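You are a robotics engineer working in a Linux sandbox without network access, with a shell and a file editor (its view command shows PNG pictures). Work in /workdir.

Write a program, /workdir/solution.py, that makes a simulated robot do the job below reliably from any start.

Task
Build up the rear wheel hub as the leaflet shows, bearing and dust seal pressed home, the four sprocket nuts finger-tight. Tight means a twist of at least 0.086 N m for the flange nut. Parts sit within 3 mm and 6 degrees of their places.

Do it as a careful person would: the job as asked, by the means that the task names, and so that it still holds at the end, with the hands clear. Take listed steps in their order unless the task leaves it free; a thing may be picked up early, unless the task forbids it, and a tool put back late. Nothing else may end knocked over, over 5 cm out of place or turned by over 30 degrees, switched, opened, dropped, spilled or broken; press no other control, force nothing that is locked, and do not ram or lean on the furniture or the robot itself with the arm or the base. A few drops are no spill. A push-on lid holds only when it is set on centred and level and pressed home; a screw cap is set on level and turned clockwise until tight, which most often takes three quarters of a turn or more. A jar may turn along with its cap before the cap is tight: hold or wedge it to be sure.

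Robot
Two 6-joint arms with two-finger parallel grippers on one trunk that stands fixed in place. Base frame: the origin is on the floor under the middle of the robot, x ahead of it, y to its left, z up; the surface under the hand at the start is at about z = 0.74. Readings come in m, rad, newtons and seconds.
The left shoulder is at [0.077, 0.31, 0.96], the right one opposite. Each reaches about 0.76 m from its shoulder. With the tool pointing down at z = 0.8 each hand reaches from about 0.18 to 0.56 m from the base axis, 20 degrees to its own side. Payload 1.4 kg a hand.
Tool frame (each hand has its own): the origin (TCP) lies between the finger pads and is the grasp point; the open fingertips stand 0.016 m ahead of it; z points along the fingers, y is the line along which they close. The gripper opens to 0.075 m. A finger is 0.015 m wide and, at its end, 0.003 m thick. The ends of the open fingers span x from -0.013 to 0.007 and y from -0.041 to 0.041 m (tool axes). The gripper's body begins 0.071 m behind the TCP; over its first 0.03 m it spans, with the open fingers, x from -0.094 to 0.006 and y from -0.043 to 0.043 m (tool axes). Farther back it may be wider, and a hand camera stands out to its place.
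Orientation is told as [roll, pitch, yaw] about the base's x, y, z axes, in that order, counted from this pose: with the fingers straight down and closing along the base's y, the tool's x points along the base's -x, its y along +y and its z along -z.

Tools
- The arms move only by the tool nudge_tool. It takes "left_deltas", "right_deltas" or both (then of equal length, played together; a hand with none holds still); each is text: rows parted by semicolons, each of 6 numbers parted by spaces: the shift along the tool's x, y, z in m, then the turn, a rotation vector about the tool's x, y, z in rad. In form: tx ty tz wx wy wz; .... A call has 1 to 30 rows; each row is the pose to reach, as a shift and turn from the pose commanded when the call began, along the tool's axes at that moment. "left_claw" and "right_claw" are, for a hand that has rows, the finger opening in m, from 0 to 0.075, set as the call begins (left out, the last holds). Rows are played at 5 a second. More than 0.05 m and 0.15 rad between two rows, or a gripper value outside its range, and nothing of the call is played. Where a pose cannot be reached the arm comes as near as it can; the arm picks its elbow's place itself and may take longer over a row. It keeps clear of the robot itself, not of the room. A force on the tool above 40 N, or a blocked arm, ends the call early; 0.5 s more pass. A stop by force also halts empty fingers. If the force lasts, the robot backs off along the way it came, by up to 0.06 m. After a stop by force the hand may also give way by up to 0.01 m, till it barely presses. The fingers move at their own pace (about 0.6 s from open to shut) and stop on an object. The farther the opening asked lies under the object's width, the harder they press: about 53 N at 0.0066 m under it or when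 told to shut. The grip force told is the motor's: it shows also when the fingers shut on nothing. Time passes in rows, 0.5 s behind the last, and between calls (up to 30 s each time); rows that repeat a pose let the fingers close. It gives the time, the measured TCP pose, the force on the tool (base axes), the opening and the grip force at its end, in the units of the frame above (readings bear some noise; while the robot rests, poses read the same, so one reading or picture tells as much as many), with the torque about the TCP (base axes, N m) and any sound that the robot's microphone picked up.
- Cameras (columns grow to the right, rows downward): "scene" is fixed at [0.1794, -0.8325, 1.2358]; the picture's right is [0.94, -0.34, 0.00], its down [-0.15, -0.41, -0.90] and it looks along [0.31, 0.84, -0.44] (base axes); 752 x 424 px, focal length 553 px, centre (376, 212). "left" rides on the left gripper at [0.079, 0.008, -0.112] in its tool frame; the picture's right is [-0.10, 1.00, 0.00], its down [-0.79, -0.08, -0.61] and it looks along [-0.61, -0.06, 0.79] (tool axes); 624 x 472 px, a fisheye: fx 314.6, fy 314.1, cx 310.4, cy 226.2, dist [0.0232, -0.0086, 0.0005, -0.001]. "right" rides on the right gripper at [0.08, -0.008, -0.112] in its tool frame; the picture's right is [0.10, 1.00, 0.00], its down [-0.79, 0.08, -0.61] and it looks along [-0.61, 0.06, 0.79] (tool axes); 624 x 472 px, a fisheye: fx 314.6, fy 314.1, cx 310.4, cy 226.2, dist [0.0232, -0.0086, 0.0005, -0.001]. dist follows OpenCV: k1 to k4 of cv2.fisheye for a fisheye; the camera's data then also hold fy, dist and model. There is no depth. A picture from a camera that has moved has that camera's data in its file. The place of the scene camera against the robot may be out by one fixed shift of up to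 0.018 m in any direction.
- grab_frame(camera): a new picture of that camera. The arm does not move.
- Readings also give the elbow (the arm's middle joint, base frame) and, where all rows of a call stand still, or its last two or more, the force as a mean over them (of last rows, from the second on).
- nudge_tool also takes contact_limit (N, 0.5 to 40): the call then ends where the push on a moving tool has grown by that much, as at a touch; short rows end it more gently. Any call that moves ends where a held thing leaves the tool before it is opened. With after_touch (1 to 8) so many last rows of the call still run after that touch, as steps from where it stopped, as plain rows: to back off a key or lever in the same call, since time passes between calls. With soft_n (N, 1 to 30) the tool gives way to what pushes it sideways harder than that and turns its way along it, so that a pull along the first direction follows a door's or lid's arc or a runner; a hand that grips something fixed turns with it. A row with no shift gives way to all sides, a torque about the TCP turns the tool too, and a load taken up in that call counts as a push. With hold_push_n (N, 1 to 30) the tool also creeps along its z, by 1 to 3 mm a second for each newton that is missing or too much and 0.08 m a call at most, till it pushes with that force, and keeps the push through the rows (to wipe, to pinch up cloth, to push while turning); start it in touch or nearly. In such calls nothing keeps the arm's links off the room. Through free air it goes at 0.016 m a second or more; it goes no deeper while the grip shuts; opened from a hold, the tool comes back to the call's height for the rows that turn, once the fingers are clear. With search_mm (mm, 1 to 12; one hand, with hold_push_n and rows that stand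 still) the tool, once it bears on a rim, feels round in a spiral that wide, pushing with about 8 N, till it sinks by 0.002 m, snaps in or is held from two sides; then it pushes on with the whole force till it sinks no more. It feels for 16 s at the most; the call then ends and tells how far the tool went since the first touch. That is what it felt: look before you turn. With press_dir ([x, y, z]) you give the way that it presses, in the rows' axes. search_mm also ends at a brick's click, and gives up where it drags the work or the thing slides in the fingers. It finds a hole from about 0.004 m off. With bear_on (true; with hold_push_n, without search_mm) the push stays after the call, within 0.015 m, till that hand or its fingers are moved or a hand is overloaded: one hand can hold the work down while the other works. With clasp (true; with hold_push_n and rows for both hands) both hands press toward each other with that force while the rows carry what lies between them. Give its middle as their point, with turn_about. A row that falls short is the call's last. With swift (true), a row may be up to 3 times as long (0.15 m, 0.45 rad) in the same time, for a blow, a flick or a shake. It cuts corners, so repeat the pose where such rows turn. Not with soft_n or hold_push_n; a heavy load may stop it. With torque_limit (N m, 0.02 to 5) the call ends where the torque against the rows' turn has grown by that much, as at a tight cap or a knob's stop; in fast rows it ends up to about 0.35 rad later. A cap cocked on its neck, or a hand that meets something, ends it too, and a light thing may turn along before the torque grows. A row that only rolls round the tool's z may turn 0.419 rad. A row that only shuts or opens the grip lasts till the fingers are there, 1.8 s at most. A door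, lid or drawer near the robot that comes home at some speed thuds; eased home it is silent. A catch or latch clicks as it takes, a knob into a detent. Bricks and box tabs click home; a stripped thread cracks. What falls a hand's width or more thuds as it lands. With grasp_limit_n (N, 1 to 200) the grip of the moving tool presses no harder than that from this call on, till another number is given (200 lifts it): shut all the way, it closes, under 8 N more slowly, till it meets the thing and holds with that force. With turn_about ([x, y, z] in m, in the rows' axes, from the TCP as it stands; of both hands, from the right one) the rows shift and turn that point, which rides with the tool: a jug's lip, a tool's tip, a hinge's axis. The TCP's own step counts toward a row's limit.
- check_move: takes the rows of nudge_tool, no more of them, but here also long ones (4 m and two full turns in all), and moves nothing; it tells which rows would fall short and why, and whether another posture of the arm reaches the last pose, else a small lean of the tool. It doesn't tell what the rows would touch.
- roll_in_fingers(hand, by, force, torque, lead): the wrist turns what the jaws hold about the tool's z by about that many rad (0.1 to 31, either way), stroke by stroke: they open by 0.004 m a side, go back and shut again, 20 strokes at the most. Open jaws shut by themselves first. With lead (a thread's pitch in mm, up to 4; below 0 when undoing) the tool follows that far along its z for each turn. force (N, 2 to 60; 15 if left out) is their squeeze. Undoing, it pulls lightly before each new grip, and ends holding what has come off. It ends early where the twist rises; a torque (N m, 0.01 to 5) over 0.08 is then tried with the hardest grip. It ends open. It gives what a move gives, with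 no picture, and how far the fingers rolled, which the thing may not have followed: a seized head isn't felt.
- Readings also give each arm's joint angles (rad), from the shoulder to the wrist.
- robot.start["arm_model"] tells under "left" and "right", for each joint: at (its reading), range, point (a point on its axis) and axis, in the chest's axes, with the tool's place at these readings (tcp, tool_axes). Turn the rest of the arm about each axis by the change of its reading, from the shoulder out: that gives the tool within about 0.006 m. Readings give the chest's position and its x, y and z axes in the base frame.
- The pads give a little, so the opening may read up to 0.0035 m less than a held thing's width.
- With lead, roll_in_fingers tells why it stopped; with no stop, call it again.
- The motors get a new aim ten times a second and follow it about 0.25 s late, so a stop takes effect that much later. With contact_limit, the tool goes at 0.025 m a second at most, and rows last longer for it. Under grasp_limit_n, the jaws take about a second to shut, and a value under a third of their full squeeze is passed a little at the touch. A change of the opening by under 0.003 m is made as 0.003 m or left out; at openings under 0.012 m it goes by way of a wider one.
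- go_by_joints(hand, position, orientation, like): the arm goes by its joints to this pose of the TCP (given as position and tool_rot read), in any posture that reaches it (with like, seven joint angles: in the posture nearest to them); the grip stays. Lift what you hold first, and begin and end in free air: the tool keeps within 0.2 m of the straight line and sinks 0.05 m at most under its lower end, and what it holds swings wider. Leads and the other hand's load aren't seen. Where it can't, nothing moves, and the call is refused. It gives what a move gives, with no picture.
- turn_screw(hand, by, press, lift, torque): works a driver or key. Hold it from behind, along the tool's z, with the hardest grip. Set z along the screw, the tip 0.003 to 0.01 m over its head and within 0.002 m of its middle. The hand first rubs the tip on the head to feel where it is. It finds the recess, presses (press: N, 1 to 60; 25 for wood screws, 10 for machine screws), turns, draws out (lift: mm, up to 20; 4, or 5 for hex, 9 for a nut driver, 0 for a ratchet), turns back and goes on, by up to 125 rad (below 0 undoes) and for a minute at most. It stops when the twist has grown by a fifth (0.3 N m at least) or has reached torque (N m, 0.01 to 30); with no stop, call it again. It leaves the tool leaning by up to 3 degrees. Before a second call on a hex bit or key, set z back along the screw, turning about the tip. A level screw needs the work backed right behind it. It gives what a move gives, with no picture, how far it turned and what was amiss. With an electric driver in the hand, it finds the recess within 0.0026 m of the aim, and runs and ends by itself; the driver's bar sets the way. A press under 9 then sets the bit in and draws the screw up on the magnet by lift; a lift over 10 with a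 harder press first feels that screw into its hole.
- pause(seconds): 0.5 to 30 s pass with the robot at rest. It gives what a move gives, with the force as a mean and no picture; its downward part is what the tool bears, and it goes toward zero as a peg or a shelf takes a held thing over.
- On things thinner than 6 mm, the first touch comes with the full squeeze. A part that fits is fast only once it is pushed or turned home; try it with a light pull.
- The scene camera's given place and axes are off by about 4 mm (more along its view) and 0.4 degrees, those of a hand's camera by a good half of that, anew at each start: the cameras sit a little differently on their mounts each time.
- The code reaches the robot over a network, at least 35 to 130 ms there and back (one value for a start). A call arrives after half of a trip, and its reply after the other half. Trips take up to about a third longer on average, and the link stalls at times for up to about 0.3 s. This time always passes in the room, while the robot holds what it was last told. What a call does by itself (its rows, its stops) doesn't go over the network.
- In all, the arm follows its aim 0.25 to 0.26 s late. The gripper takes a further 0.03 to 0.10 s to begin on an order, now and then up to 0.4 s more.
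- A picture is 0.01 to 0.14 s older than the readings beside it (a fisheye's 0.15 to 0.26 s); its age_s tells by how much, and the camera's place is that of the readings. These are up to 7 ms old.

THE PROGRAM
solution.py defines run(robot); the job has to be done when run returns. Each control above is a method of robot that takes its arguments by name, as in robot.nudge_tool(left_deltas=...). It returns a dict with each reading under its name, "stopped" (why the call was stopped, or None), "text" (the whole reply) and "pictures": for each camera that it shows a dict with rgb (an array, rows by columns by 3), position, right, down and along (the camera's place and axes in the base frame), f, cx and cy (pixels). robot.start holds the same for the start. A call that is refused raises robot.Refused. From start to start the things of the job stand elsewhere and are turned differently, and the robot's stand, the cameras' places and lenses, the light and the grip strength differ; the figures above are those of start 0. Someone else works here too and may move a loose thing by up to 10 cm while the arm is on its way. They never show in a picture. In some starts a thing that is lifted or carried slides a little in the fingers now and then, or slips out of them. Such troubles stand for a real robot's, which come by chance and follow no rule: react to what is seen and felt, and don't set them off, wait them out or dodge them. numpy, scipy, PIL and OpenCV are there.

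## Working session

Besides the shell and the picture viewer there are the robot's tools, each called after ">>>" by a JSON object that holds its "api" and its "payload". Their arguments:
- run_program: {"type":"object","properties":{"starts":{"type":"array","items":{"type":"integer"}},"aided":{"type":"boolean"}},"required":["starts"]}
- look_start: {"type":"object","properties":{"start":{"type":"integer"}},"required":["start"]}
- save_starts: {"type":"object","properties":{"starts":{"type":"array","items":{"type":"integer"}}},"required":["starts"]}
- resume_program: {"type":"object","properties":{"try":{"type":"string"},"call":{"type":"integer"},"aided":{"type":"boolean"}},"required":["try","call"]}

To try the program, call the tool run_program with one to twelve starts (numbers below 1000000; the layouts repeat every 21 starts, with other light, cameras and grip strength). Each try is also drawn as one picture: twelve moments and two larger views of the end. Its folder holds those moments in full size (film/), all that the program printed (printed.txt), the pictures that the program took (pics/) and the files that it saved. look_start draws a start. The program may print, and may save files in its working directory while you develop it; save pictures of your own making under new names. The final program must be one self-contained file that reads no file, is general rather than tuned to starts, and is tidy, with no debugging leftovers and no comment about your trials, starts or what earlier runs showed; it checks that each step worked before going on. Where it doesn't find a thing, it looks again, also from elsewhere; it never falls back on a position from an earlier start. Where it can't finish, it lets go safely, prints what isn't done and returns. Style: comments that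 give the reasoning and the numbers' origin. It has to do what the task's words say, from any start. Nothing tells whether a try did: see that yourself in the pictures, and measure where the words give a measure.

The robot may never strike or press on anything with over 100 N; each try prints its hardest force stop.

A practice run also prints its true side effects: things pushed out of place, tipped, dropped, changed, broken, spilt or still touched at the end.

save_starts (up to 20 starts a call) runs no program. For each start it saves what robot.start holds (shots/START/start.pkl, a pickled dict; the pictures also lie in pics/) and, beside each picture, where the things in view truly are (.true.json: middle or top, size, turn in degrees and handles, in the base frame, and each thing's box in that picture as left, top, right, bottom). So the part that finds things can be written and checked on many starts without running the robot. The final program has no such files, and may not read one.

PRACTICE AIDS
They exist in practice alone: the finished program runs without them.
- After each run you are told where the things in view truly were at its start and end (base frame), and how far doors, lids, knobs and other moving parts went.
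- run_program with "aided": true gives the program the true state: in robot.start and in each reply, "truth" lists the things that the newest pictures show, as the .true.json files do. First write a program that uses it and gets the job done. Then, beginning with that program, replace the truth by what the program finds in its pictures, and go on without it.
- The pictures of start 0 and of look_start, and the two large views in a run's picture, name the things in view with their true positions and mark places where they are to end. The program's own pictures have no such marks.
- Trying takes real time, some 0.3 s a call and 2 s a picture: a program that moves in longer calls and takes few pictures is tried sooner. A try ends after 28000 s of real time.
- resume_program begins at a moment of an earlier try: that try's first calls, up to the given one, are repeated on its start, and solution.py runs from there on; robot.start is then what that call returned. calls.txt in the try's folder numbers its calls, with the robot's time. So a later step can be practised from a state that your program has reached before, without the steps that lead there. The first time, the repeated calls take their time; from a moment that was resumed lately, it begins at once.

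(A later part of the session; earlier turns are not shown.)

```bash
cd /workdir; cat src/g_job.py
```

```text
# ---------------------------------------------------------------- the job

Plan = collections.namedtuple("Plan", "cost hand part grasp width goal")
# Heights of a part's foot over that of its base (the hub, later the carrier), in mm: at home, resting on the rim of its
# hole, where it is let down to, and below which it has gone in. Small parts first feel for the rim, `aside` from the hole.
Seat = collections.namedtuple("Seat", "home rim low inside aside")
SEATS = {TUBES: Seat(15, 49.7, 42, 46.5, 5), BEARINGS: Seat(50, 61.5, 56, 60.4, 5), DAMPERS: Seat(38, 62, 46, 56, 0),
         CARRIERS: Seat(45.5, 61.5, 45, 50, 0), SPROCKETS: Seat(24.3, 41, 38, 39.7, 0), NUTS: Seat(30.3, 41, 37, 39.9, 6.5),
         SEALS: Seat(29, 37.5, 32, 36, 0), COLLARS: Seat(29, 36, 29, 33, 5)}
HOVER = 5.5                      # how many mm over the rim a part is lined up
# A hole takes a part from 1.5 mm off. If the pictures mislead by more, landing at these shifts makes up for it.
DITHER = np.array([(0, 0), (0, 0), (1.3, 0), (-1.3, 0), (0, 1.3), (0, -1.3)]) * MM
POCKETS = [turn(z=yaw + np.pi / 4) @ shift(POCKET * MM) for yaw in QUARTERS]
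CROSSWISE = [shift(*np.array(STUDS[index]) * MM) for index in (0, 2, 1, 3)]
SURVEY = [(0.4, 0.45), (0.64, 0.45), (0.68, 0.16), (0.54, 0.02), (0.4, 0.13)]     # places to look at, on each hand's side
NUT_RANGE = 0.42                 # within this of a shoulder, upright fingers reach all studs of the hub
PITCH, STROKE, NUT_CLAW = 1.25 * MM, 120 * DEG, 22 * MM
# How far apart the fingertips stand to press on a part, and the forces that they try. Above 40 N the robot stops.
PRESSES = {TUBES: (0.012, (3, 6)), BEARINGS: (0.027, (4, 10, 16, 22, 28, 34, 38)), DAMPERS: (0.03, (3, 6)), CARRIERS: (0.042, (4, 10, 16)),
           SPROCKETS: (0.06, (3, 6)), SEALS: (0.028, (4, 10, 16, 22, 28, 34, 38)), COLLARS: (0.014, (3, 8, 14))}


class Job:
    def __init__(self, robot):
        self.bench, readings = Bench(), dict(robot.start)
        self.refusal = robot.Refused
        self.hands = [Hand(robot, side, readings, self.bench) for side in SHOULDERS]
        self.base = None             # the part that the next ones are lined up with
        self.site = None             # where the hub is to be built up
        self.base_yaw = 0.0          # its turn as last seen with nothing in the way
        self.rack = None             # where the sprocket's rack is
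        self.pending = None          # a part that has been put in but may not be home yet, and its place

    def use(self, hand):
        """Gets the other hand out of the way."""
        for other in self.hands:
            if other is not hand:
                other.park()
        return hand

    def nearest_hand(self, place):
        return min(self.hands, key=lambda hand: hand.range(place))

    # -- getting to know the arms and the bench

    def get_bearings(self):
        self.bench.parts, calibration, views = [], Calibration(self.hands), []
        for hand in self.hands:
            views += [self.use(hand).look_at((x, y * np.sign(SHOULDERS[hand.side][1]), TABLE), (0.33, 0.38, 0.44)) for x, y in SURVEY]
        for view in views[::2]:
            calibration.add_fingers(view)
        hub = self.spot_hub(views, calibration)
        for hand in self.hands[::-1]:
            views += self.circle_hub(self.use(hand), hub, calibration)
        self.map_bench(views, hub)
        # Parts to both sides of the hub extend the calibration over the bench.
        for part in self.bench.all(CARRIERS) + self.bench.all(DAMPERS):
            for view in self.bench.best_views(views, part.kind, part.pose, part)[:8]:
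                fit = self.bench.refine(view, part.shape, part.pose, spread(10, 10, 5, 8), 8, part)
                if fit.match > SURE:
                    calibration.add(view, fit, part)
        misses = calibration.solve()
        LOG("cal", np.percentile(misses, (50, 75, 90, 100)), len(misses))
        if np.median(misses) > 20:
            raise Setback("the pictures don't agree on where the arms are")
        self.map_bench(views, hub)
        LOG("missing", [kind.name for kind in self.bench.missing()], self.bench.leaflet)

    def spot_hub(self, views, calibration):
        """Finds the hub while the cameras' places are still degrees off."""
        found = []
        for view in sorted(views, key=lambda view: abs(view.eye[1])):
            for _, guess in itertools.islice(self.bench.patches([view], HUBS), 4):
                if self.bench.best_views([view], HUBS, guess):
                    found.append((view.seek(HUB, guess, 30, HUBS.yaws()[::3], (0.9, 1, 1.1)), view))
            if found and max(fit.match for fit, _ in found) > SURE:
                fit, view = max(found, key=lambda pair: pair[0].match)
                self.base = Part(HUBS, fit.pose)
                self.bench.parts.append(self.base)
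                calibration.add(view, fit, self.base)
                calibration.solve()
                return self.base
        raise Setback("the hub isn't to be seen")

    def circle_hub(self, hand, hub, calibration):
        """Looks at the hub from postures that differ as much as they can, and calibrates the arm on it."""
        for farthest, lean in ((0.3, 0.65), (0.35, 0.75), (0.45, 0.85)):
            poses = hand.vantages(hub.pose[:3, 3] + 0.05 * UP, np.arange(0.2, farthest + 0.01, 0.05), (-1.1, -0.55, 0, 0.55, 1.1), (-0.8, 0, 0.8))
            poses = poses[(poses[:, 2, 3] > TABLE + 0.135) & (poses[:, 2, 2] < -np.cos(lean))]
            if len(poses) > 15:
                break
        joints, order, views = hand.solve(poses) * [2, 2, 2, 1.5, 1.5, 0.7], [0], []
        while len(order) < min(8, len(poses)):
            order.append(length(joints[:, None] - joints[order]).min(axis=1).argmax())
        for pose in poses[sorted(order, key=lambda index: joints[index, 5]) if len(poses) else []]:
            hand.travel(pose, 0.05, rest=4)
            view = hand.look()
            fit = view.seek(HUB, hub.pose, 60, (-0.12, 0, 0.12), (0.9, 1, 1.1))
            LOG("circle", hand.side, fit.match, offset(hub.pose, fit.pose))
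            if fit.match > SURE:
                calibration.add(view, fit, hub)
                calibration.add_fingers(view)
                calibration.solve()
                views.append(view)
        if len(views) < 3:
            raise Setback("too few views of the hub")
        return views

    def map_bench(self, views, hub):
        for view in views:
            view.locate()
        self.bench.parts = [hub]
        self.bench.chart(views)
        self.bench.search(views)
        self.rack = next((part.pose[:2, 3] for part in self.bench.all(SPROCKETS)), None)

    def look_for(self, kind, count, last=None, looks=30):
        """Looks until so many parts of a kind are known: where one was last or may be, then ever farther away."""
        anywhere = [np.array([x, y]) for x in (0.4, 0.55, 0.7) for y in np.arange(-0.6, 0.55, 0.16)]
        anywhere.sort(key=lambda place: -self.bench.gaps(place) if last is None else length(place - last))
        views, seen = [], []
        while len(self.bench.all(kind)) < count:
            hints = [place for _, which, place in sorted(self.bench.hints, key=lambda hint: -hint[0])
                     if which is kind and (last is None or length(place - last) < 0.2)]
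            places = [place for place in [last] + hints + anywhere if place is not None and all(length(place - done) > 0.04 for done in seen)]
            if not places or len(seen) == looks:
                return False
            seen.append(places[0])
            try:
                views.append(self.use(self.nearest_hand(places[0])).look_at((*places[0], TABLE)))
            except Setback as setback:
                print("Setback:", setback)
                continue
            self.bench.review(views[-1])
            self.bench.search(views[-3:])
            LOG("find", kind.name, places[0], [kind.name for kind in self.bench.missing()])
        return True

    def look_for_lost(self):
        """A part that lies where it isn't known might be knocked over, so it is looked for at once."""
        while self.bench.lost:
            kind, place = self.bench.lost.pop()
            self.look_for(kind, min(len(self.bench.all(kind)) + 1, kind.count), place, 6)

    def find(self, kind):
        """The parts of a kind that are still to be fitted; at least one."""
        self.look_for_lost()
        if not self.look_for(kind, sum(part.fitted for part in self.bench.all(kind)) + 1):
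            raise Setback(f"no {kind.name} is to be found")
        return [part for part in self.bench.all(kind) if not part.fitted]

    # -- making room

    def way_gaps(self, places, start, end):
        """How far places lie from the strip that the hub sweeps between two points."""
        run = end - start
        along = np.clip(dot(places - start, run) / (dot(run, run) + 1e-9), 0, 1)
        return length(places - start - along[..., None] * run) - HUBS.radius

    def in_the_way(self, sites):
        """For each loose part: whether it keeps the hub from being drawn to each of these sites."""
        start, blocking = self.base.pose[:2, 3], {}
        for part in self.bench.parts:
            if part is not self.base:
                blocking[part] = np.any([(self.way_gaps(disc[:2], start, sites) < disc[2] + 0.012) | (length(sites - disc[:2]) < HUBS.radius + disc[2] + 0.02)
                                         for disc in part.discs()], axis=0)
        return blocking

    def choose_site(self):
        """A place where one hand reaches all studs upright and the other as much as can be, with few parts in the way."""
        main = self.nearest_hand(np.mean([part.pose[:2, 3] for part in self.bench.parts if part.kind in (HUBS, NUTS, CARRIERS, SPROCKETS)], axis=0))
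        other = self.hands[1 - self.hands.index(main)]
        sites, margins = GRID[::2, ::2][self.bench.margin[::2, ::2] > 0.06], self.bench.margin[::2, ::2][self.bench.margin[::2, ::2] > 0.06]
        costs = (200 * np.maximum(main.range(sites) - NUT_RANGE + 0.005, 0) + 25 * np.maximum(other.range(sites) - 0.46, 0)
                 + 60 * np.maximum(0.08 - margins, 0) + 2 * length(sites - self.base.pose[:2, 3]))
        costs += sum(blocks * (1 + part.kind.weight / 3) for part, blocks in self.in_the_way(sites).items())
        self.site = sites[costs.argmin()]
        LOG("site", self.site, costs.min(), self.base.pose[:2, 3])

    def spots(self, part):
        """Free places for a part in all its turns, as costs and poses; those near the hub's site cost least."""
        # A part that is tipped out needs room to fall.
        places, radius = GRID[::8, ::8], part.kind.radius + 0.02 * bool(part.kind.flips)
        room = np.minimum(self.bench.gaps(places, part), self.way_gaps(places, self.base.pose[:2, 3], self.site) - 0.015) - radius
        if self.rack is not None:
            room = np.minimum(room, length(places - self.rack) - radius - 0.11)
        edge, way = self.bench.margin[::8, ::8] - radius, length(places - part.pose[:2, 3])
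        far = np.min([hand.range(places) + max(hand.range(self.site) - 0.48, 0) * 2 for hand in self.hands], axis=0)
        costs = 6 * np.maximum(far - 0.44, 0) + 15 * np.maximum(0.05 - room, 0) + 10 * np.maximum(0.05 - edge, 0) + 0.5 * way
        free = (room > 0.02) & (edge > 0.012) & (way > 0.04) & (far < 0.68)
        spins = ALL_TURNS[::2]
        return np.repeat(costs[free], len(spins)), np.array([upright((*place, TABLE)) @ spins for place in places[free]]).reshape(-1, 4, 4)

    def plans(self, hands, part, starts, goals, extra=0, leans=LEANS, rough=False):
        """From each pose in `starts`, the easiest way to take a part and bring it to one of the goals, which may cost `extra`."""
        grasps, widths, leans, prices = part.kind.grasps(leans, rough)
        # A part that has to be taken off the hub again can't keep the fingers clear of the hub.
        but = [part] + [other for other in self.bench.parts if other.fitted and part.level > TABLE]
        plans = [Plan(np.inf, *[None] * 5)] * len(starts)
        for hand in hands:
            def taking(picks):
                return hand.effort(starts[:, None] @ grasps[picks], widths[picks] + GAP, 0.03, *but)

            def putting(picks):
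                return (hand.effort(goals[:, None] @ grasps[picks], widths[picks] + 0.01, 0.02, *but).T + extra).T

            # The end with the fewer poses tells which grasps of each lean are worth trying at the other.
            costs = prices + (taking if len(starts) < len(goals) else putting)(slice(None)).min(axis=0)
            few = 200 // max(len(starts), len(goals)) + 3
            picks = [index for value in set(leans) for index in np.argsort(np.where(leans == value, costs, np.inf))[:few]
                     if leans[index] == value and np.isfinite(costs[index])]
            if picks:
                ends = putting(picks)
                for start, totals in enumerate(taking(picks) + prices[picks] + ends.min(axis=0)):
                    best = totals.argmin()
                    if totals[best] < plans[start].cost:
                        plans[start] = Plan(totals[best], hand, part, grasps[picks[best]], widths[picks[best]], goals[ends[:, best].argmin()])
        return plans

    def best_move(self, part, goals, costs, leans):
        """The easiest plan that takes a part to one of many goals, trying the cheapest goals first."""
        starts = part.pose @ part.kind.likenesses() if part.kind.flips else part.pose[None]
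        for best in np.array_split(costs.argsort(), len(costs) // 500 + 1) if len(costs) else []:
            plan, start = min(zip(self.plans(self.hands, part, starts, goals[best], costs[best], leans, rough=True), starts), key=lambda pair: pair[0].cost)
            if plan.hand:
                part.pose = start
                return plan
        return None

    def set_aside(self, part, onward=None, depth=2):
        """Moves a part to a free place from where `onward` costs little, and turns it over if it has fallen.

        If the fingers can't get at it, it is raked nearer, or its nearest neighbour is moved.
        """
        costs, goals = self.spots(part)
        if part.kind.flips:
            flipped = np.concatenate([shift(z=2 * MM) @ goals @ flip for flip in part.kind.flips])
            plan = self.best_move(part, flipped, np.add.outer(np.linspace(0, 0.5, len(part.kind.flips)), costs).ravel(), FLIP_LEANS)
            if plan:
                LOG("flip", plan)
                self.use(plan.hand).take(part, plan.grasp, plan.width)
                return plan.hand.tip_out(plan.goal)
        elif onward and len(goals):
            costs += np.minimum([plan.cost for plan in onward(part, goals)], 2.5) * 1.5
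        plan, hand = self.best_move(part, goals, costs, LEANS), self.nearest_hand(part.pose[:2, 3])
        if plan:
            LOG("ferry", plan)
            self.use(plan.hand).take(part, plan.grasp, plan.width)
< truncated lines 251-332 >
...eans=leans)

        for _ in range(7):
            loose = self.find(kind)
            plan = min((onward(part, part.pose[None])[0] for part in loose if part.kind is kind), key=lambda plan: plan.cost, default=None)
            if plan and plan.cost < 1.0:
                LOG("fetch", plan)
                goal = inverse(self.base.pose) @ plan.goal
                self.visit(plan.hand, goal @ plan.grasp, SHUT)
                plan.hand.take(plan.part, plan.grasp, plan.width)
                return plan.hand, goal @ inverse(hover)
            self.set_aside(min(loose, key=lambda part: length(part.pose[:2, 3] - self.site)), onward)
        raise Setback(f"no way to bring the {kind.name}")

    def gauge(self, hand, place, pixels=5, view=None):
        """From one view: the held part's shift and turn from its place."""
        view = view or hand.look()
        held = hand.see_held(view, *self.bench.around(self.base.pose))
        base = self.see_base(view, pixels, (hand.part.shape, held.pose))
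        miss = offset(np.eye(4), inverse(self.base.pose @ place) @ held.pose)
        LOG("gauge", miss, held, base, view, hand)
        return miss

    def land(self, hand, place, height, low):
        """Lets the held part down from one height over its place to another, and has it bear lightly on what it meets."""
        hand.creep(shift(z=low - height) @ hand.pose())
        hand.bear(2.5)
        return self.gauge(hand, place)

    def touch_off(self, hand, place):
        """A picture gives a small part's direction well and its range poorly. Resting it on the rim, whose height is known, mends that."""
        seat = SEATS[hand.part.kind]
        hand.arrive(self.base.pose @ place @ shift(z=(seat.rim + HOVER + 2) * MM) @ inverse(hand.grip) @ shift(y=seat.aside * MM))
        miss = self.land(hand, place, self.gauge(hand, place)[2], (seat.rim - 3) * MM)
        excess, ray = miss[2] - seat.rim * MM, hand.grip[:3, 3] - hand.mount()[:3, 3]
        LOG("touch", excess / MM)
        if abs(excess) < 5 * MM and abs(length(miss[:2]) - seat.aside * MM) < 3.5 * MM:
            hand.grip = shift(*ray * excess / -(hand.pose()[2, :3] @ ray)) @ hand.grip

    def line_up(self, hand, place):
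        """Brings the held part over a place. Friction scatters the arrivals by a millimetre, so it takes a few."""
        kind = hand.part.kind
        hover, keyed = (SEATS[kind].rim + HOVER) * MM, kind.turns and kind is not NUTS
        for tolerance in np.array([0.6, 0.7, 0.8, 1.0, 1.2, 1.5, 2, 3]) * MM:
            hand.arrive(self.base.pose @ place @ shift(z=hover) @ inverse(hand.grip))
            miss = self.gauge(hand, place)
            if length(miss[:2]) + keyed * abs(miss[5]) * 0.02 < tolerance and abs(miss[2] - hover) < 4 * MM:
                return miss
        raise Setback(f"the {kind.name} doesn't line up")

    def put_in(self, hand, place):
        """Lets the held part down into its place, and lets go of it once it is seen to have gone in."""
        kind, seat = hand.part.kind, SEATS[hand.part.kind]
        for each in self.hands:
            each.snapped = False
        self.gauge(hand, place, 25, hand.carry_over(self.base.pose @ place @ shift(z=(seat.rim + HOVER) * MM)))
        if seat.aside:
            self.touch_off(hand, place)
        drift = np.zeros(2)
        for dither in DITHER:
            target = place @ shift(*dither - drift)
            above = self.line_up(hand, target)
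            below = self.land(hand, target, above[2], seat.low * MM)
            if below[2] < seat.inside * MM and length(below[:2] + dither - drift) < 4 * MM:
                part = hand.let_go(self.base.pose @ place @ shift(z=seat.home * MM))
                part.fitted, self.pending = True, (part, place)
                return hand.rise()
            # The soft arm slips sideways as it lands, and does so alike the next time.
            drift += 0.7 * (np.clip(below[:2] - above[:2], -2.5 * MM, 2.5 * MM) - drift)
        raise Setback(f"the {kind.name} doesn't go in")

    # -- getting parts home

    def height_of(self, view):
        """How far above home the part that was last put in sits; None, if it doesn't show."""
        part, place = self.pending
        home, others = self.base.pose @ place @ shift(z=SEATS[part.kind].home * MM), self.bench.around(part.pose, part)
        yaws, doubt = (NUTS.yaws(), spread(0.4, 2, 1.5, 10)) if part.kind is NUTS else ([0], spread(0.4, 2, 1.5, 1))
        fits = [view.fit(part.shape, home @ upright((0, 0, lift * MM), yaw), doubt, others)
                for lift in np.arange(0, SEATS[part.kind].rim - SEATS[part.kind].home + 2, 2.5) for yaw in yaws]
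        fit = max(fits, key=lambda fit: fit.match)
        height = (inverse(home) @ fit.pose)[2, 3]
        LOG("height", part, height, fit, view)
        if fit.match > DOUBTFUL:
            part.pose = fit.pose
            return height
        return None

    def check(self, hand, pose):
        """The height of the part that was last put in, seen from above this pose of the tool; if need be from other sides."""
        for roll in (0, 0.7, -0.7):
            if roll == 0 or hand.slack(self.base.pose @ shift(z=0.03) @ pose @ turn(z=roll)) > 0.05:
                height = self.height_of(self.visit(hand, pose @ turn(z=roll), SHUT))
                if height is not None:
                    return height
        (part, _), self.pending = self.pending, None
        self.bench.lose(part)
        raise Setback(f"the {part.kind.name} isn't in its place")

    def pressing(self, top, opening, spins):
        """The hand and the pose of its tool, in the base's frame, that set the fingertips most upright on this point of it."""
        poses = np.array([top @ spin @ tool_pose((0, 0, 0), 0, lean) @ shift(z=-TIPS) for lean in LEANS[:7] for spin in spins])
        costs = np.array([hand.effort(shift(z=0.02) @ self.base.pose @ poses, opening, 0.015, *self.fitted()) + 3 * length(poses[:, :2, 2])
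                          + 0.3 * hand.parked() for hand in self.hands])
        if np.isinf(costs.min()):
            raise Setback("no way to press")
        side, best = np.unravel_index(costs.argmin(), costs.shape)
        return self.hands[side], poses[best]

    def press(self, hand, pose, opening, forces):
        """Presses with the tool at this pose on the base, harder and harder until it snaps. Returns how far above it the tool stays."""
        hand.travel(shift(z=0.015) @ self.base.pose @ pose, opening, rest=0)
        hand.arrive(shift(z=8 * MM) @ self.base.pose @ pose)
        hand.creep(shift(z=-2 * MM) @ self.base.pose @ pose)
        for force in forces:
            stop = hand.bear(force)
            LOG("press", force, hand.snapped, offset(self.base.pose @ pose, hand.pose()))
            if stop or hand.snapped:
                break
        hand.bear(2)
        view = hand.look()
        self.see_base(view, 10)
        height = apply(inverse(self.base.pose) @ view.tool, (0, 0, TIPS))[2] - apply(pose, (0, 0, TIPS))[2]
        LOG("tips", height / MM)
        hand.bear(0)
        hand.rise()
        return height

    def seat(self, kind, places):
        """Puts a part of this kind into one of these places, and sees that it is home."""
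        if not self.pending:
            self.put_in(*self.fetch(kind, places, self.hands, LEANS[:{SPROCKETS: 10, SEALS: 4}.get(kind, 6)]))
        part, place = self.pending
        opening, forces = PRESSES[kind]
        top = place @ shift(z=SEATS[kind].home * MM + part.shape.height)
        hand, pose = self.pressing(top, opening, ALL_TURNS[::12] if kind is DAMPERS else ALL_TURNS)
        for attempt in range(4):
            if kind is DAMPERS:
                # Black in a dark pocket shows its height poorly, and it often hangs on a rib: it is pushed down and felt for.
                self.visit(hand, pose, SHUT)
                home = self.press(hand, pose, opening, np.multiply(forces, 1 + attempt / 2)) < 2.5 * MM
            else:
                # A push fit stands only 1 mm proud before it is pressed: its snap tells, or else the hardest push.
                height = self.check(hand, pose)
                home = height < 3 * MM and (kind not in (BEARINGS, SEALS) or attempt > 1 or any(each.snapped for each in self.hands))
                if not home and attempt < 3:
                    self.press(hand, shift(z=height) @ pose, opening, forces)
            if home:
                self.pending = None
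                return part
        part.fitted, part.level, self.pending = False, part.pose[2, 3], None
        raise Setback(f"the {kind.name} doesn't sit right, and has to come out again")

    def fit_damper(self):
        filled = [part.pose[:2, 3] for part in self.bench.all(DAMPERS) if part.fitted]
        self.seat(DAMPERS, [place for place in POCKETS if all(length((self.base.pose @ place)[:2, 3] - at) > 0.02 for at in filled)])

    def fit_carrier(self):
        self.base = self.seat(CARRIERS, [np.eye(4)])
        self.base.level = TABLE + SEATS[CARRIERS].home * MM

    def fit_sprocket(self):
        self.seat(SPROCKETS, [np.eye(4)])
        self.base.shape = CROWN

    def fit_nut(self, stud):
        """Sets a nut on a stud and runs it down, a third of a turn a stroke."""
        hand, at, home = self.nearest_hand(self.site), (self.base.pose @ stud)[:3, 3], SEATS[NUTS].home * MM
        # A stroke is centred on the middle of the wrist's roll. There the arm reaches least far, and may need a little lean.
        ahead = heading(at - SHOULDERS[hand.side])
        lean = next((lean for lean in LEANS[:3] if hand.slack(tool_pose(at + 0.075 * UP, ahead, lean)) > 0.1), LEANS[3])
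        start = stud @ turn(z=ahead + STROKE / 2 - yaw_of(self.base.pose))
        if not self.pending:
            self.fetch(NUTS, [stud], [hand], (lean,))
            self.put_in(hand, start @ turn(z=-heading(-inverse(hand.grip)[:3, 0])))
        grasp = tool_pose((0, 0, home + 5.5 * MM), 0, lean) @ shift(z=-TIPS)

        def swept(share):
            """The tool's pose when so much of a stroke is done."""
            return self.base.pose @ start @ upright((0, 0, max(height - share * PITCH / 3, 0)), -share * STROKE) @ grasp

        height = self.check(hand, start @ grasp)
        hand.travel(shift(z=0.02) @ swept(0), NUT_CLAW, rest=0)
        hand.arrive(swept(0))
        trim = np.zeros(3)
        for count in range(1, 31):
            tight = self.twist(hand, swept)
            if not 9.5 * MM < hand.opening() < 18 * MM:
                raise Setback("the fingers miss the nut")
            if tight:
                hand.move([hand.aim] * 4, NUT_CLAW)
                hand.rise()
                if self.check(hand, start @ grasp) > 3.5 * MM:
                    raise Setback("the nut is tight before it is down")
                self.pending = None
                return
            height -= PITCH / 3
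            back = [hand.solve(shift(*trim * min(2 - 2 * share, 1)) @ swept(share)) for share in np.r_[np.linspace(1, 0, 17)[1:], 0]]
            hand.move([hand.aim] * 2 + hand.through(back, 0.02), NUT_CLAW)
            # Friction and sag leave the way back some millimetres short, alike each time.
            trim = np.clip(trim + 0.5 * offset(hand.pose(), swept(0))[:3], -5 * MM, 5 * MM)
            LOG("stroke", count, height, offset(swept(0), hand.pose()))
            if count % 3 == 0:
                view = hand.look()
                self.see_base(view, 15)
                height = self.height_of(view) or height
        raise Setback("the nut doesn't run down")

    @staticmethod
    def twist(hand, swept):
        """One stroke with the fingers shut. Returns whether the nut has become tight."""
        shares = np.r_[np.linspace(0, 1, 17)[1:], 1]
        path = [hand.aim] * 3 + hand.through([hand.solve(swept(share)) for share in shares], 0.02)
        while hand.play(path, 0, torque_limit=0.15):
            # The roll joint gives 0.1 rad per N m and has 0.1 N m of friction: a lag of 0.033 rad is a twist of over 0.2 N m.
            here = hand.pose()
            for angle in np.arange(1, 13) * 0.025:
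                hand.move([hand.solve(here @ turn(z=angle))] * 2, 0)
                LOG("lag", angle, (hand.aim - hand.joints())[5], hand.readings[hand.side + "_wrist_torque"][2])
                if (hand.aim - hand.joints())[5] > 0.033:
                    return True
            done = offset(hand.pose(), swept(0))[5] / STROKE
            path = hand.through([hand.solve(swept(share)) for share in shares if share > done], 0.02)
        return False

    # -- carrying on after setbacks

    def recover(self):
        """Frees the hands (a part that is still held is stood on the bench), and looks for what got lost."""
        for hand in self.hands:
            part = hand.part
            if part and (abs(hand.opening() - hand.width) > 5 * MM or part.kind is HUBS):
                self.bench.lose(hand.let_go(hand.pose() @ hand.grip))
            elif part:
                hand.rise()
                costs, goals = self.spots(part)
                hand.set_down(goals[(costs + hand.effort(goals @ inverse(hand.grip), hand.width + 0.01, 0.02)).argmin()])
                # It may not have gone in because it isn't what it was taken for, or not that way up.
                self.bench.lose(part)
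            elif hand.readings[hand.side + "_grip_force"] > 3:
                hand.play([hand.aim] * 4, hand.opening() + GAP, grasp_limit_n=200)
            hand.rise()
        self.look_for_lost()

    def persevere(self, step):
        """Does a step, with fresh tries after setbacks. Returns whether it got done."""
        for _ in range(7):
            try:
                self.recover()
                step()
                return True
            except (Setback, self.refusal) as setback:
                print("Setback:", setback)
        return False

    def withdraw(self):
        for hand in self.hands:
            hand.park()

    def steps(self):
        """The leaflet's steps, in its order."""
        centre = [np.eye(4)]
        return ([("finding the parts", self.get_bearings), ("drawing the hub near", self.draw_hub_near),
                 ("distance tube", lambda: self.seat(TUBES, centre)), ("bearing", lambda: self.seat(BEARINGS, centre))]
                + [(f"damper {number}", self.fit_damper) for number in (1, 2, 3, 4)]
                + [("carrier", self.fit_carrier), ("sprocket", self.fit_sprocket)]
                + [(f"nut {number}", functools.partial(self.fit_nut, stud)) for number, stud in enumerate(CROSSWISE, 1)]
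                + [("dust seal", lambda: self.seat(SEALS, centre)), ("collar", lambda: self.seat(COLLARS, centre))])


def run(robot):
    job = Job(robot)
    left = job.steps()
    while left and job.persevere(left[0][1]):
        print("Done:", left.pop(0)[0])
    job.persevere(job.withdraw)
    print("Not done: " + ", ".join(name for name, _ in left) if left else "The hub is built up.")
```

```bash
cd /workdir; cat src/f_hand.py
```

```text
# ---------------------------------------------------------------- a hand at work

GAP = 14 * MM                    # how much wider than a part the fingers stand when they go down over it
SHUT = 13 * MM                   # an opening at which the fingers hide little and don't yet count as a grip
RAKE = 0.06                      # how far a part is drawn that no grip reaches
# Points on the fingers (which move out by half the opening), and on rail, wrist and camera, in the tool's frame.
FINGER_POINTS = np.array([(x, side * thick, 16 - rise) for side in (-1, 1) for rise, thick in ((0, 3), (6, 4), (13, 5.5), (25, 7.5), (45, 15.5), (62, 22))
                          for x in np.linspace(6, -6.5 - 0.88 * rise, 3 + (rise > 20))]) * MM
BODY_POINTS = np.array([*itertools.product((6, -25, -60, -94), (-46, -15, 15, 46), (-68,)), *itertools.product((-94,), (-45, 0, 45), (-54, -100)),
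                        *itertools.product((-79, -9), (-35, 35), (-170, -240)), *itertools.product((75, 97), (-16, 16), (-110, -132))]) * MM


class Setback(Exception):
    """A step didn't go as planned. It can be tried again."""


class Hand(Arm):
    def __init__(self, robot, side, readings, bench):
        super().__init__(robot, side, readings)
        self.bench, self.berth = bench, tool_pose((0.25, 0.42 * np.sign(SHOULDERS[side][1]), 0.97), 0)
        self.part, self.grip, self.width = None, None, 0.0     # what it holds, its pose in the tool's frame, the opening
        # What the joints' friction leaves an arrival short by, where the last one was, and how many there were in a row.
        self.trim, self.arrival, self.arrivals = np.zeros(6), np.eye(4), 0

    # -- what can be reached, and how easily

    def range(self, places):
        return length(places[..., :2] - self.foot(self.errors)[:2, 3])

    def outline(self, opening):
        """Points on the hand, and on what it holds, in the tool's frame; also for a list of openings."""
        points = np.vstack([FINGER_POINTS, BODY_POINTS] + ([apply(self.grip, self.part.kind.hull)] if self.part else []))
        outward = np.zeros_like(points)
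        outward[:len(FINGER_POINTS), 1] = np.sign(FINGER_POINTS[:, 1]) / 2
        return points + np.multiply.outer(opening, outward)

    def clearance(self, poses, opening, *but):
        points = apply(poses, self.outline(opening))
        tips, body = (z.min(axis=-1) - TABLE for z in np.split(points[..., 2], np.cumsum([len(FINGER_POINTS), len(BODY_POINTS)]), -1)[:2])
        # The fingertips may come right down to the bench.
        return np.minimum(self.bench.clearance(points, *but), np.where(tips > -MM, body, tips))

    def effort(self, poses, opening, lift, *but):
        """A cost for each of the tool's poses, in radians of lean; infinite if it, or `lift` above it, can't be had."""
        slack = np.minimum(self.slack(poses), self.slack(shift(z=lift) @ poses))
        room = np.zeros(slack.shape)
        room[slack > 0] = self.clearance(poses[slack > 0], np.broadcast_to(opening, slack.shape)[slack > 0], *but)
        cost = abs(self.solve(poses)[..., 4:]) @ (0.15, 0.05) + 1.5 * np.maximum(0.2 - slack, 0) + 40 * np.maximum(12 * MM - room, 0)
        return np.where(room > 2 * MM, cost, np.inf)

    def within_reach(self, pose):
        """The pose, drawn back toward the shoulder as far as need be."""
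        out = (pose[:3, 3] - SHOULDERS[self.side]) * [1, 1, 0]
        poses = np.array([shift(*-out / length(out) * back) @ pose for back in np.arange(0, 0.1, 2 * MM)])
        return poses[np.minimum(self.slack(poses), 0).argmax()]

    def vantages(self, point, distances, swings, rolls=(0,)):
        """The free poses from which the camera sees a point above the fingers, the least contorted first."""
        ahead, poses, costs = heading(point - SHOULDERS[self.side]), [], []
        for distance, swing, roll, lean in itertools.product(distances, swings, rolls, np.arange(-0.1, 0.9, 0.1)):
            axes = tool_pose((0, 0, 0), ahead + swing, lean) @ turn(z=roll)
            poses.append(shift(*point - apply(axes, self.given_mount[:3, 3] + distance * np.array([-0.35, 0, 0.94]))) @ axes)
            costs.append(abs(lean) + 0.4 * abs(swing))
        poses = np.array(poses)[np.argsort(costs)]
        high = poses[:, 2, 3] > self.bench.skyline() + 0.05
        return poses[high & (self.slack(poses) > 0.05) & (self.clearance(poses, 0.075) > 0.03)]

    # -- moving

    def give(self, joints, force, point=(0, 0, 0)):
        """How far past their place the soft joints have to be aimed to exert this force at a point of the tool."""
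        lever = forward(joints)[:3, :3] @ point
        return jacobian(joints).T @ np.r_[force, np.cross(lever, force)] / STIFFNESS

    def aim_for(self, pose):
        joints = self.solve(moved(pose, self.trim))
        return joints + (self.give(joints, self.part.kind.weight * UP, self.grip[:3, 3]) if self.part else 0)

    def move(self, path, claw=None, **options):
        stop = self.play(path, claw, **options)
        if self.part and abs(self.opening() - self.width) > 5 * MM:
            raise Setback(f"the {self.part.kind.name} slipped out of the fingers")
        if stop:
            raise Setback(stop)

    def through(self, aims, pace):
        path = []
        for aim in aims:
            path += self.rows_to(aim, pace, path[-1] if path else None)
        return path

    def climb(self, pose, height):
        """Poses that lead straight up from this one until hand and load are above `height`."""
        rise = height - apply(pose, self.outline(self.opening()))[:, 2].min()
        return [pose] + [self.within_reach(shift(z=z) @ pose) for z in np.linspace(0, rise, int(np.ceil(max(rise, 0) / 0.02)) + 1)[1:]]

    def rise(self, height=None):
        poses = self.climb(self.pose(), height or self.bench.skyline() + 0.02)[1:]
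        if poses:
            self.move(self.through(map(self.aim_for, poses), 0.02))
        if self.adrift:
            self.anchor()

    def travel(self, pose, claw=None, rest=1):
        """Goes up, across and down to a pose, high enough to clear everything on the way."""
        opening = max(self.opening(), claw or 0)
        for height in self.bench.skyline() + np.array([0.02, 0.04, 0.07, 0.11]):
            down = self.climb(pose, height)[::-1]
            across = self.rows_to(self.solve(down[0]), 0.015, self.solve(self.climb(self.pose(), height)[-1]))
            if self.clearance(self.true_pose(np.array(across)), opening).min() > 0.012:
                break
        else:
            raise Setback("no clear way for the hand")
        self.rise(height)
        path = self.through(map(self.aim_for, down[:1] + down), 0.025 if self.part else 0.035)
        self.move(path + path[-1:] * rest, claw)

    def arrive(self, pose):
        """Comes to a pose with every joint turning its usual way, so that friction stops it equally short each time."""
        joints, aim = self.solve(pose), self.aim_for(pose)
        axes, drop = turn(z=joints[0])[:3, :3], 12 * MM
        run = joints - self.solve(moved(pose, np.r_[axes @ (-drop * abs(pose[:2, 2] @ axes[:2, 0]), 0, drop), axes @ (2 * DEG, 0, 0)]))
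        run[5] = run[5] if abs(run[5]) > 0.015 else 0.02
        self.move(self.rows_to(aim - run, 0.02) + [aim - run * left for left in (1, 0.65, 0.35, 0.15, 0, 0)])
        LOG("arrive", self, pose)
        # Each arrival also has a chance error of about 1 mm, so the trim is a mean over those at one place.
        self.arrivals = self.arrivals + 1 if length(offset(self.arrival, pose)[:3]) < 0.06 else 1
        self.arrival, bound = pose, spread(6, 8, 1.5, 1.5)
        self.trim = np.clip(self.trim + offset(self.pose(), pose) / min(self.arrivals + 0.4, 3.5), -bound, bound)

    def creep(self, *poses, pace=3 * MM):
        """Moves slowly through these poses, and keeps whatever push the arm has."""
        lead = self.aim - self.joints()
        path = self.through([self.solve(pose) + lead for pose in poses], pace)
        self.move(path + path[-1:])

    def bear(self, newtons):
        """Pushes down with this force, beside the weight of what is held."""
        joints = self.joints()
        path = self.rows_to(joints + self.give(joints, -newtons * UP), 0.015)
        return self.play(path + path[-1:] * 2)

    def look_at(self, point, distances=(0.26, 0.3, 0.35, 0.42)):
        for distance in distances:
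            poses = self.vantages(np.array(point), [distance], (0, -0.4, 0.4, -0.8, 0.8))
            if len(poses):
                self.travel(poses[0], None if self.part else SHUT, rest=4)
                return self.look()
        raise Setback("no pose to look from")

    def parked(self):
        return length(self.pose()[:3, 3] - self.berth[:3, 3]) < 0.05

    def park(self):
        if not self.parked():
            self.travel(self.berth)

    # -- taking and letting go

    def sight(self, part, pixels):
        """Looks at a loose part. From close by, fingers and glare spoil the match, and a poorer one will do."""
        view = self.look()
        if self.bench.resight(view, part, pixels) < (DOUBTFUL if pixels > 10 else DOUBTFUL - 0.12):
            self.bench.lose(part)
            raise Setback(f"the {part.kind.name} isn't where it was")
        return view

    def take(self, part, grasp, width):
        """Grips a part, with the tool at `grasp` in its frame. Each look, from nearer, corrects the next move."""
        def above(lift):
            return shift(z=lift) @ part.pose @ grasp

        name, claw = part.kind.name, min(width + GAP, 0.075)
        depth = part.shape.height - apply(grasp, (0, 0, TIPS))[2]
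        hover = self.within_reach(above(max(depth + 0.03, 0.05)))
        self.travel(hover, claw, rest=0)
        self.arrive(hover)
        self.bench.review(self.sight(part, 20), part)
        if part.level == TABLE and np.isinf(self.effort(above(0)[None], claw, 0.02, part)[0]):
            raise Setback(f"the {name} has to be taken another way")
        self.arrive(self.within_reach(above(depth + 9 * MM)))
        self.sight(part, 8)
        for tolerance in np.array([1.2, 1.5, 2, 3]) * MM:
            self.arrive(above(0))
            miss = offset(self.sight(part, 4).tool, above(0))
            LOG("miss", miss)
            if length(miss[:2]) < 1.3 * tolerance and abs(miss[2]) < tolerance * (1 + (part.shape.height > 0.02) / 2):
                break
        else:
            raise Setback(f"the fingers don't get round the {name}")
        # The jolt of the jaws on a hard part can read as a force that stops the call.
        if self.play([self.aim] * 7, 0, grasp_limit_n=part.kind.squeeze):
            self.move([self.aim] * 5, 0)
        # The pads give by up to 3.5 mm, and rubber by more.
        if not -6.5 * MM < self.opening() - width < 3 * MM:
            self.bench.lose(part)
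            raise Setback(f"the grip on the {name} is {self.opening() / MM:.1f} mm wide")
        view = self.look()
        fit = view.fit(part.shape, part.pose, spread(2, 0.7, 0.2 + 200 * part.kind.radius ** 2, 5), self.bench.around(part.pose, part), reach=5)
        self.bench.parts.remove(part)
        self.part, self.grip, self.width = part, inverse(view.tool) @ fit.pose, self.opening()
        LOG("grip", self, view, fit, grasp)

    def let_go(self, pose):
        """Opens the fingers a little; the part is then taken to be at `pose`."""
        part, self.part = self.part, None
        part.pose = pose
        self.bench.parts.append(part)
        self.move([self.aim] * 4, max(self.width + 0.01, 0.015), grasp_limit_n=200)
        return part

    def carry_over(self, goal):
        """Carries the held part to above a goal, and looks."""
        pose = self.climb(goal @ inverse(self.grip), self.bench.skyline() + 0.012)[-1]
        self.travel(pose, rest=0)
        self.arrive(pose)
        return self.look()

    def see_held(self, view, *near):
        """Takes the part's pose in the fingers from a view: it may have slid."""
        kind, guess = self.part.kind, view.tool @ self.grip
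        # One picture tells little of a small part's range and tilt, so these are let be unless the part has clearly shifted.
        doubt = spread(0.3, 0.3, 0.2 + 300 * kind.radius ** 2, 2)
        fit = view.fit(kind.shape, guess, doubt, near, reach=4)
        if fit.match < SURE + 0.05:
            shifted = view.fit(kind.shape, view.slide(kind.shape, guess, 16, near), doubt * [1, 1, 1, 3, 3, 2], near, reach=7)
            fit = shifted if shifted.match > fit.match + 0.12 else fit
        self.grip = inverse(view.tool) @ fit.pose
        LOG("held", self, view, fit, guess)
        return fit

    def set_down(self, goal):
        """Stands the held part on the bench."""
        self.see_held(self.carry_over(goal))
        self.arrive(shift(z=6 * MM) @ goal @ inverse(self.grip))
        self.creep(shift(z=-2 * MM) @ goal @ inverse(self.grip))
        self.bear(0.5)
        self.let_go(levelled(self.pose() @ self.grip, TABLE)).level = TABLE
        self.rise()

    def tip_out(self, goal):
        """Lets go of the held part just over the bench, to fall as it will, and draws the fingers back along themselves."""
        self.carry_over(goal)
        pose = goal @ inverse(self.grip)
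        self.arrive(shift(z=8 * MM) @ pose)
        self.arrive(pose)
        self.bench.lose(self.let_go(goal))
        self.creep(self.within_reach(shift(z=5 * MM) @ self.pose() @ shift(z=-0.04)), pace=5 * MM)
        self.rise()

    def rake(self, part):
        """Draws a part from beyond any grip. Rolled on its side, the hand can lean further, and lay its shut fingers on the part's top."""
        ahead = heading(part.pose[:3, 3] - SHOULDERS[self.side])
        points = apply(inverse(upright(part.pose[:3, 3], ahead)) @ part.pose, part.shape.points)
        # Reaching over the far edge, the slanting fingers hook the part; short of it they have only friction.
        edge = points[abs(points[:, 1]) < 7 * MM, 0].max() + 4 * MM
        choices = list(itertools.product(np.arange(edge, -3 * MM, -2 * MM), np.arange(0.8, 1.2, 0.03), (-1, 1)))
        poses = np.array([upright((0, 0, 0), ahead) @ tool_pose((out, 0, part.shape.height), 0, lean) @ turn(z=side * np.pi / 2)
                          @ shift(y=side * 3 * MM, z=-TIPS) for out, lean, side in choices])
        back = upright((0, 0, 0), ahead) @ shift(-RAKE) @ upright((0, 0, 0), -ahead)
        costs = sum(self.effort(way @ shift(*part.pose[:3, 3]) @ poses, 0.0, 0.02, part) for way in (np.eye(4), back))
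        costs -= 150 * np.array(choices)[:, 0]
        track = np.linspace(part.pose[:2, 3], (back @ part.pose)[:2, 3], 8)
        if np.isinf(costs.min()) or self.bench.gaps(track, part).min() < part.kind.radius:
            return False

        def above(lift):
            return shift(*part.pose[:3, 3] + lift * UP) @ poses[costs.argmin()]

        self.travel(self.within_reach(above(0.03)), 0, rest=0)
        for lift in (0.02, 8 * MM, 5 * MM):
            self.arrive(self.within_reach(above(lift)))
            LOG("miss", offset(self.pose(), above(lift)))
            self.sight(part, 15)
        self.creep(shift(z=-8 * MM) @ self.pose())
        self.bear(3)
        start = self.pose()
        self.creep(*[shift(*back[:3, 3] * share) @ start for share in np.linspace(0, 1, 7)[1:]])
        part.pose = back @ part.pose
        self.bench.lose(part)
        self.rise()
        self.move([self.aim] * 2, SHUT)
        return True
```

```bash
cd /workdir; sed -n 245,336p src/g_job.py
```

```text
        elif onward and len(goals):
            costs += np.minimum([plan.cost for plan in onward(part, goals)], 2.5) * 1.5
        plan, hand = self.best_move(part, goals, costs, LEANS), self.nearest_hand(part.pose[:2, 3])
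        if plan:
            LOG("ferry", plan)
            self.use(plan.hand).take(part, plan.grasp, plan.width)
            return plan.hand.set_down(plan.goal)
        if hand.range(part.pose[:2, 3]) > 0.62 and self.use(hand).rake(part):
            return None
        neighbours = [other for other in self.bench.parts if other is not part and other is not self.base and not other.fitted]
        if not depth or not neighbours:
            raise Setback(f"no way to take the {part.kind.name}")
        return self.set_aside(min(neighbours, key=lambda other: length(other.pose[:2, 3] - part.pose[:2, 3]) - other.kind.radius), None, depth - 1)

    def draw_hub_near(self):
        """The hub stands beyond the reach of upright fingers, so it is slid to the front of the bench."""
        self.base, = self.find(HUBS)
        self.choose_site()
        hub, tolerance = self.base, 8 * MM
        for _ in range(14):
            self.look_for_lost()
            blocking = [part for part, blocks in self.in_the_way(self.site).items() if blocks]
            if length(hub.pose[:2, 3] - self.site) < tolerance:
                hub.fitted = True
                return
            if blocking:
                self.set_aside(min(blocking, key=lambda part: part.kind.weight + part.pose[0, 3]))
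                continue
            yaws = np.arange(-2, 3) * 0.3
            # The soft arm trails by some 7 mm as it drags.
            way, tolerance = self.site - hub.pose[:2, 3], tolerance + 3 * MM
            goals = np.array([upright((*self.site + way / length(way) * 7 * MM, TABLE), yaw_of(hub.pose) + yaw) for yaw in yaws])
            plan, = self.plans(self.hands, hub, hub.pose[None], goals, 0.3 * abs(yaws))
            if not plan.hand:
                raise Setback("no way to take hold of the hub")
            LOG("drag", plan)
            hand = self.use(plan.hand)
            hand.take(hub, plan.grasp, plan.width)
            start = hand.pose() @ hand.grip
            run = offset(start, plan.goal) * [1, 1, 0, 0, 0, 1]
            hand.creep(*[moved(start, run * share) @ inverse(hand.grip) for share in np.linspace(0, 1, 12)[1:]], pace=8 * MM)
            hand.creep(moved(start, run) @ inverse(hand.grip))
            hand.bear(0)
            hand.let_go(levelled(hand.pose() @ hand.grip, TABLE))
            hand.rise()
            hand.sight(hub, 15)
        raise Setback("the hub doesn't get to its place")

    # -- putting parts in

    def fitted(self):
        return [part for part in self.bench.parts if part.fitted]

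    def see_base(self, view, pixels, *held):
        """Takes the base's pose from a view, and that of the parts on it along with it."""
        base = self.base
        others = [other for other in self.bench.around(base.pose, base) if other[0] is not SPROCKET or base.shape is not CROWN] + list(held)
        # A held part hides the studs or ribs that tell the turn.
        guess = upright((*base.pose[:2, 3], base.level), self.base_yaw if held else yaw_of(base.pose))
        doubt = spread(3, 2, 0.6, 0.5 if held else 3)
        fit = max((view.fit(base.shape, start, doubt, others, reach=5) for start in (guess, view.slide(base.shape, guess, pixels, others))),
                  key=lambda fit: fit.match)
        if fit.match < DOUBTFUL + 0.1 and not held:
            fit = max(fit, view.seek(base.shape, guess, 130, np.arange(-40, 45, 10) * DEG, (0.9, 1, 1.1), others), key=lambda fit: fit.match)
        LOG("base", view, fit, others, held)
        if fit.match < DOUBTFUL:
            raise Setback("the hub isn't where it was")
        self.base_yaw = self.base_yaw if held else yaw_of(fit.pose)
        change = fit.pose @ inverse(base.pose)
        for part in self.fitted():
            part.pose = change @ part.pose
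        return fit

    def visit(self, hand, pose, opening):
        """Looks at the base from above this pose of the tool in its frame. The two arms see it some millimetres apart."""
        pose = self.use(hand).climb(self.base.pose @ pose, self.bench.skyline() + 0.02)[-1]
        hand.travel(pose, opening, rest=4)
        view = hand.look()
        self.see_base(view, 25)
        return view

    def fetch(self, kind, places, hands, leans):
        """Takes a part that can go to one of these places on the base. Returns the hand, and the place as the part will have it."""
        hover = shift(z=(SEATS[kind].rim + HOVER) * MM)
        spins = ALL_TURNS if kind is NUTS else kind.likenesses()

        def onward(part, starts):
            return self.plans(hands, part, starts, np.concatenate([self.base.pose @ place @ hover @ spins for place in places]), leans=leans)

        for _ in range(7):
            loose = self.find(kind)
            plan = min((onward(part, part.pose[None])[0] for part in loose if part.kind is kind), key=lambda plan: plan.cost, default=None)
```

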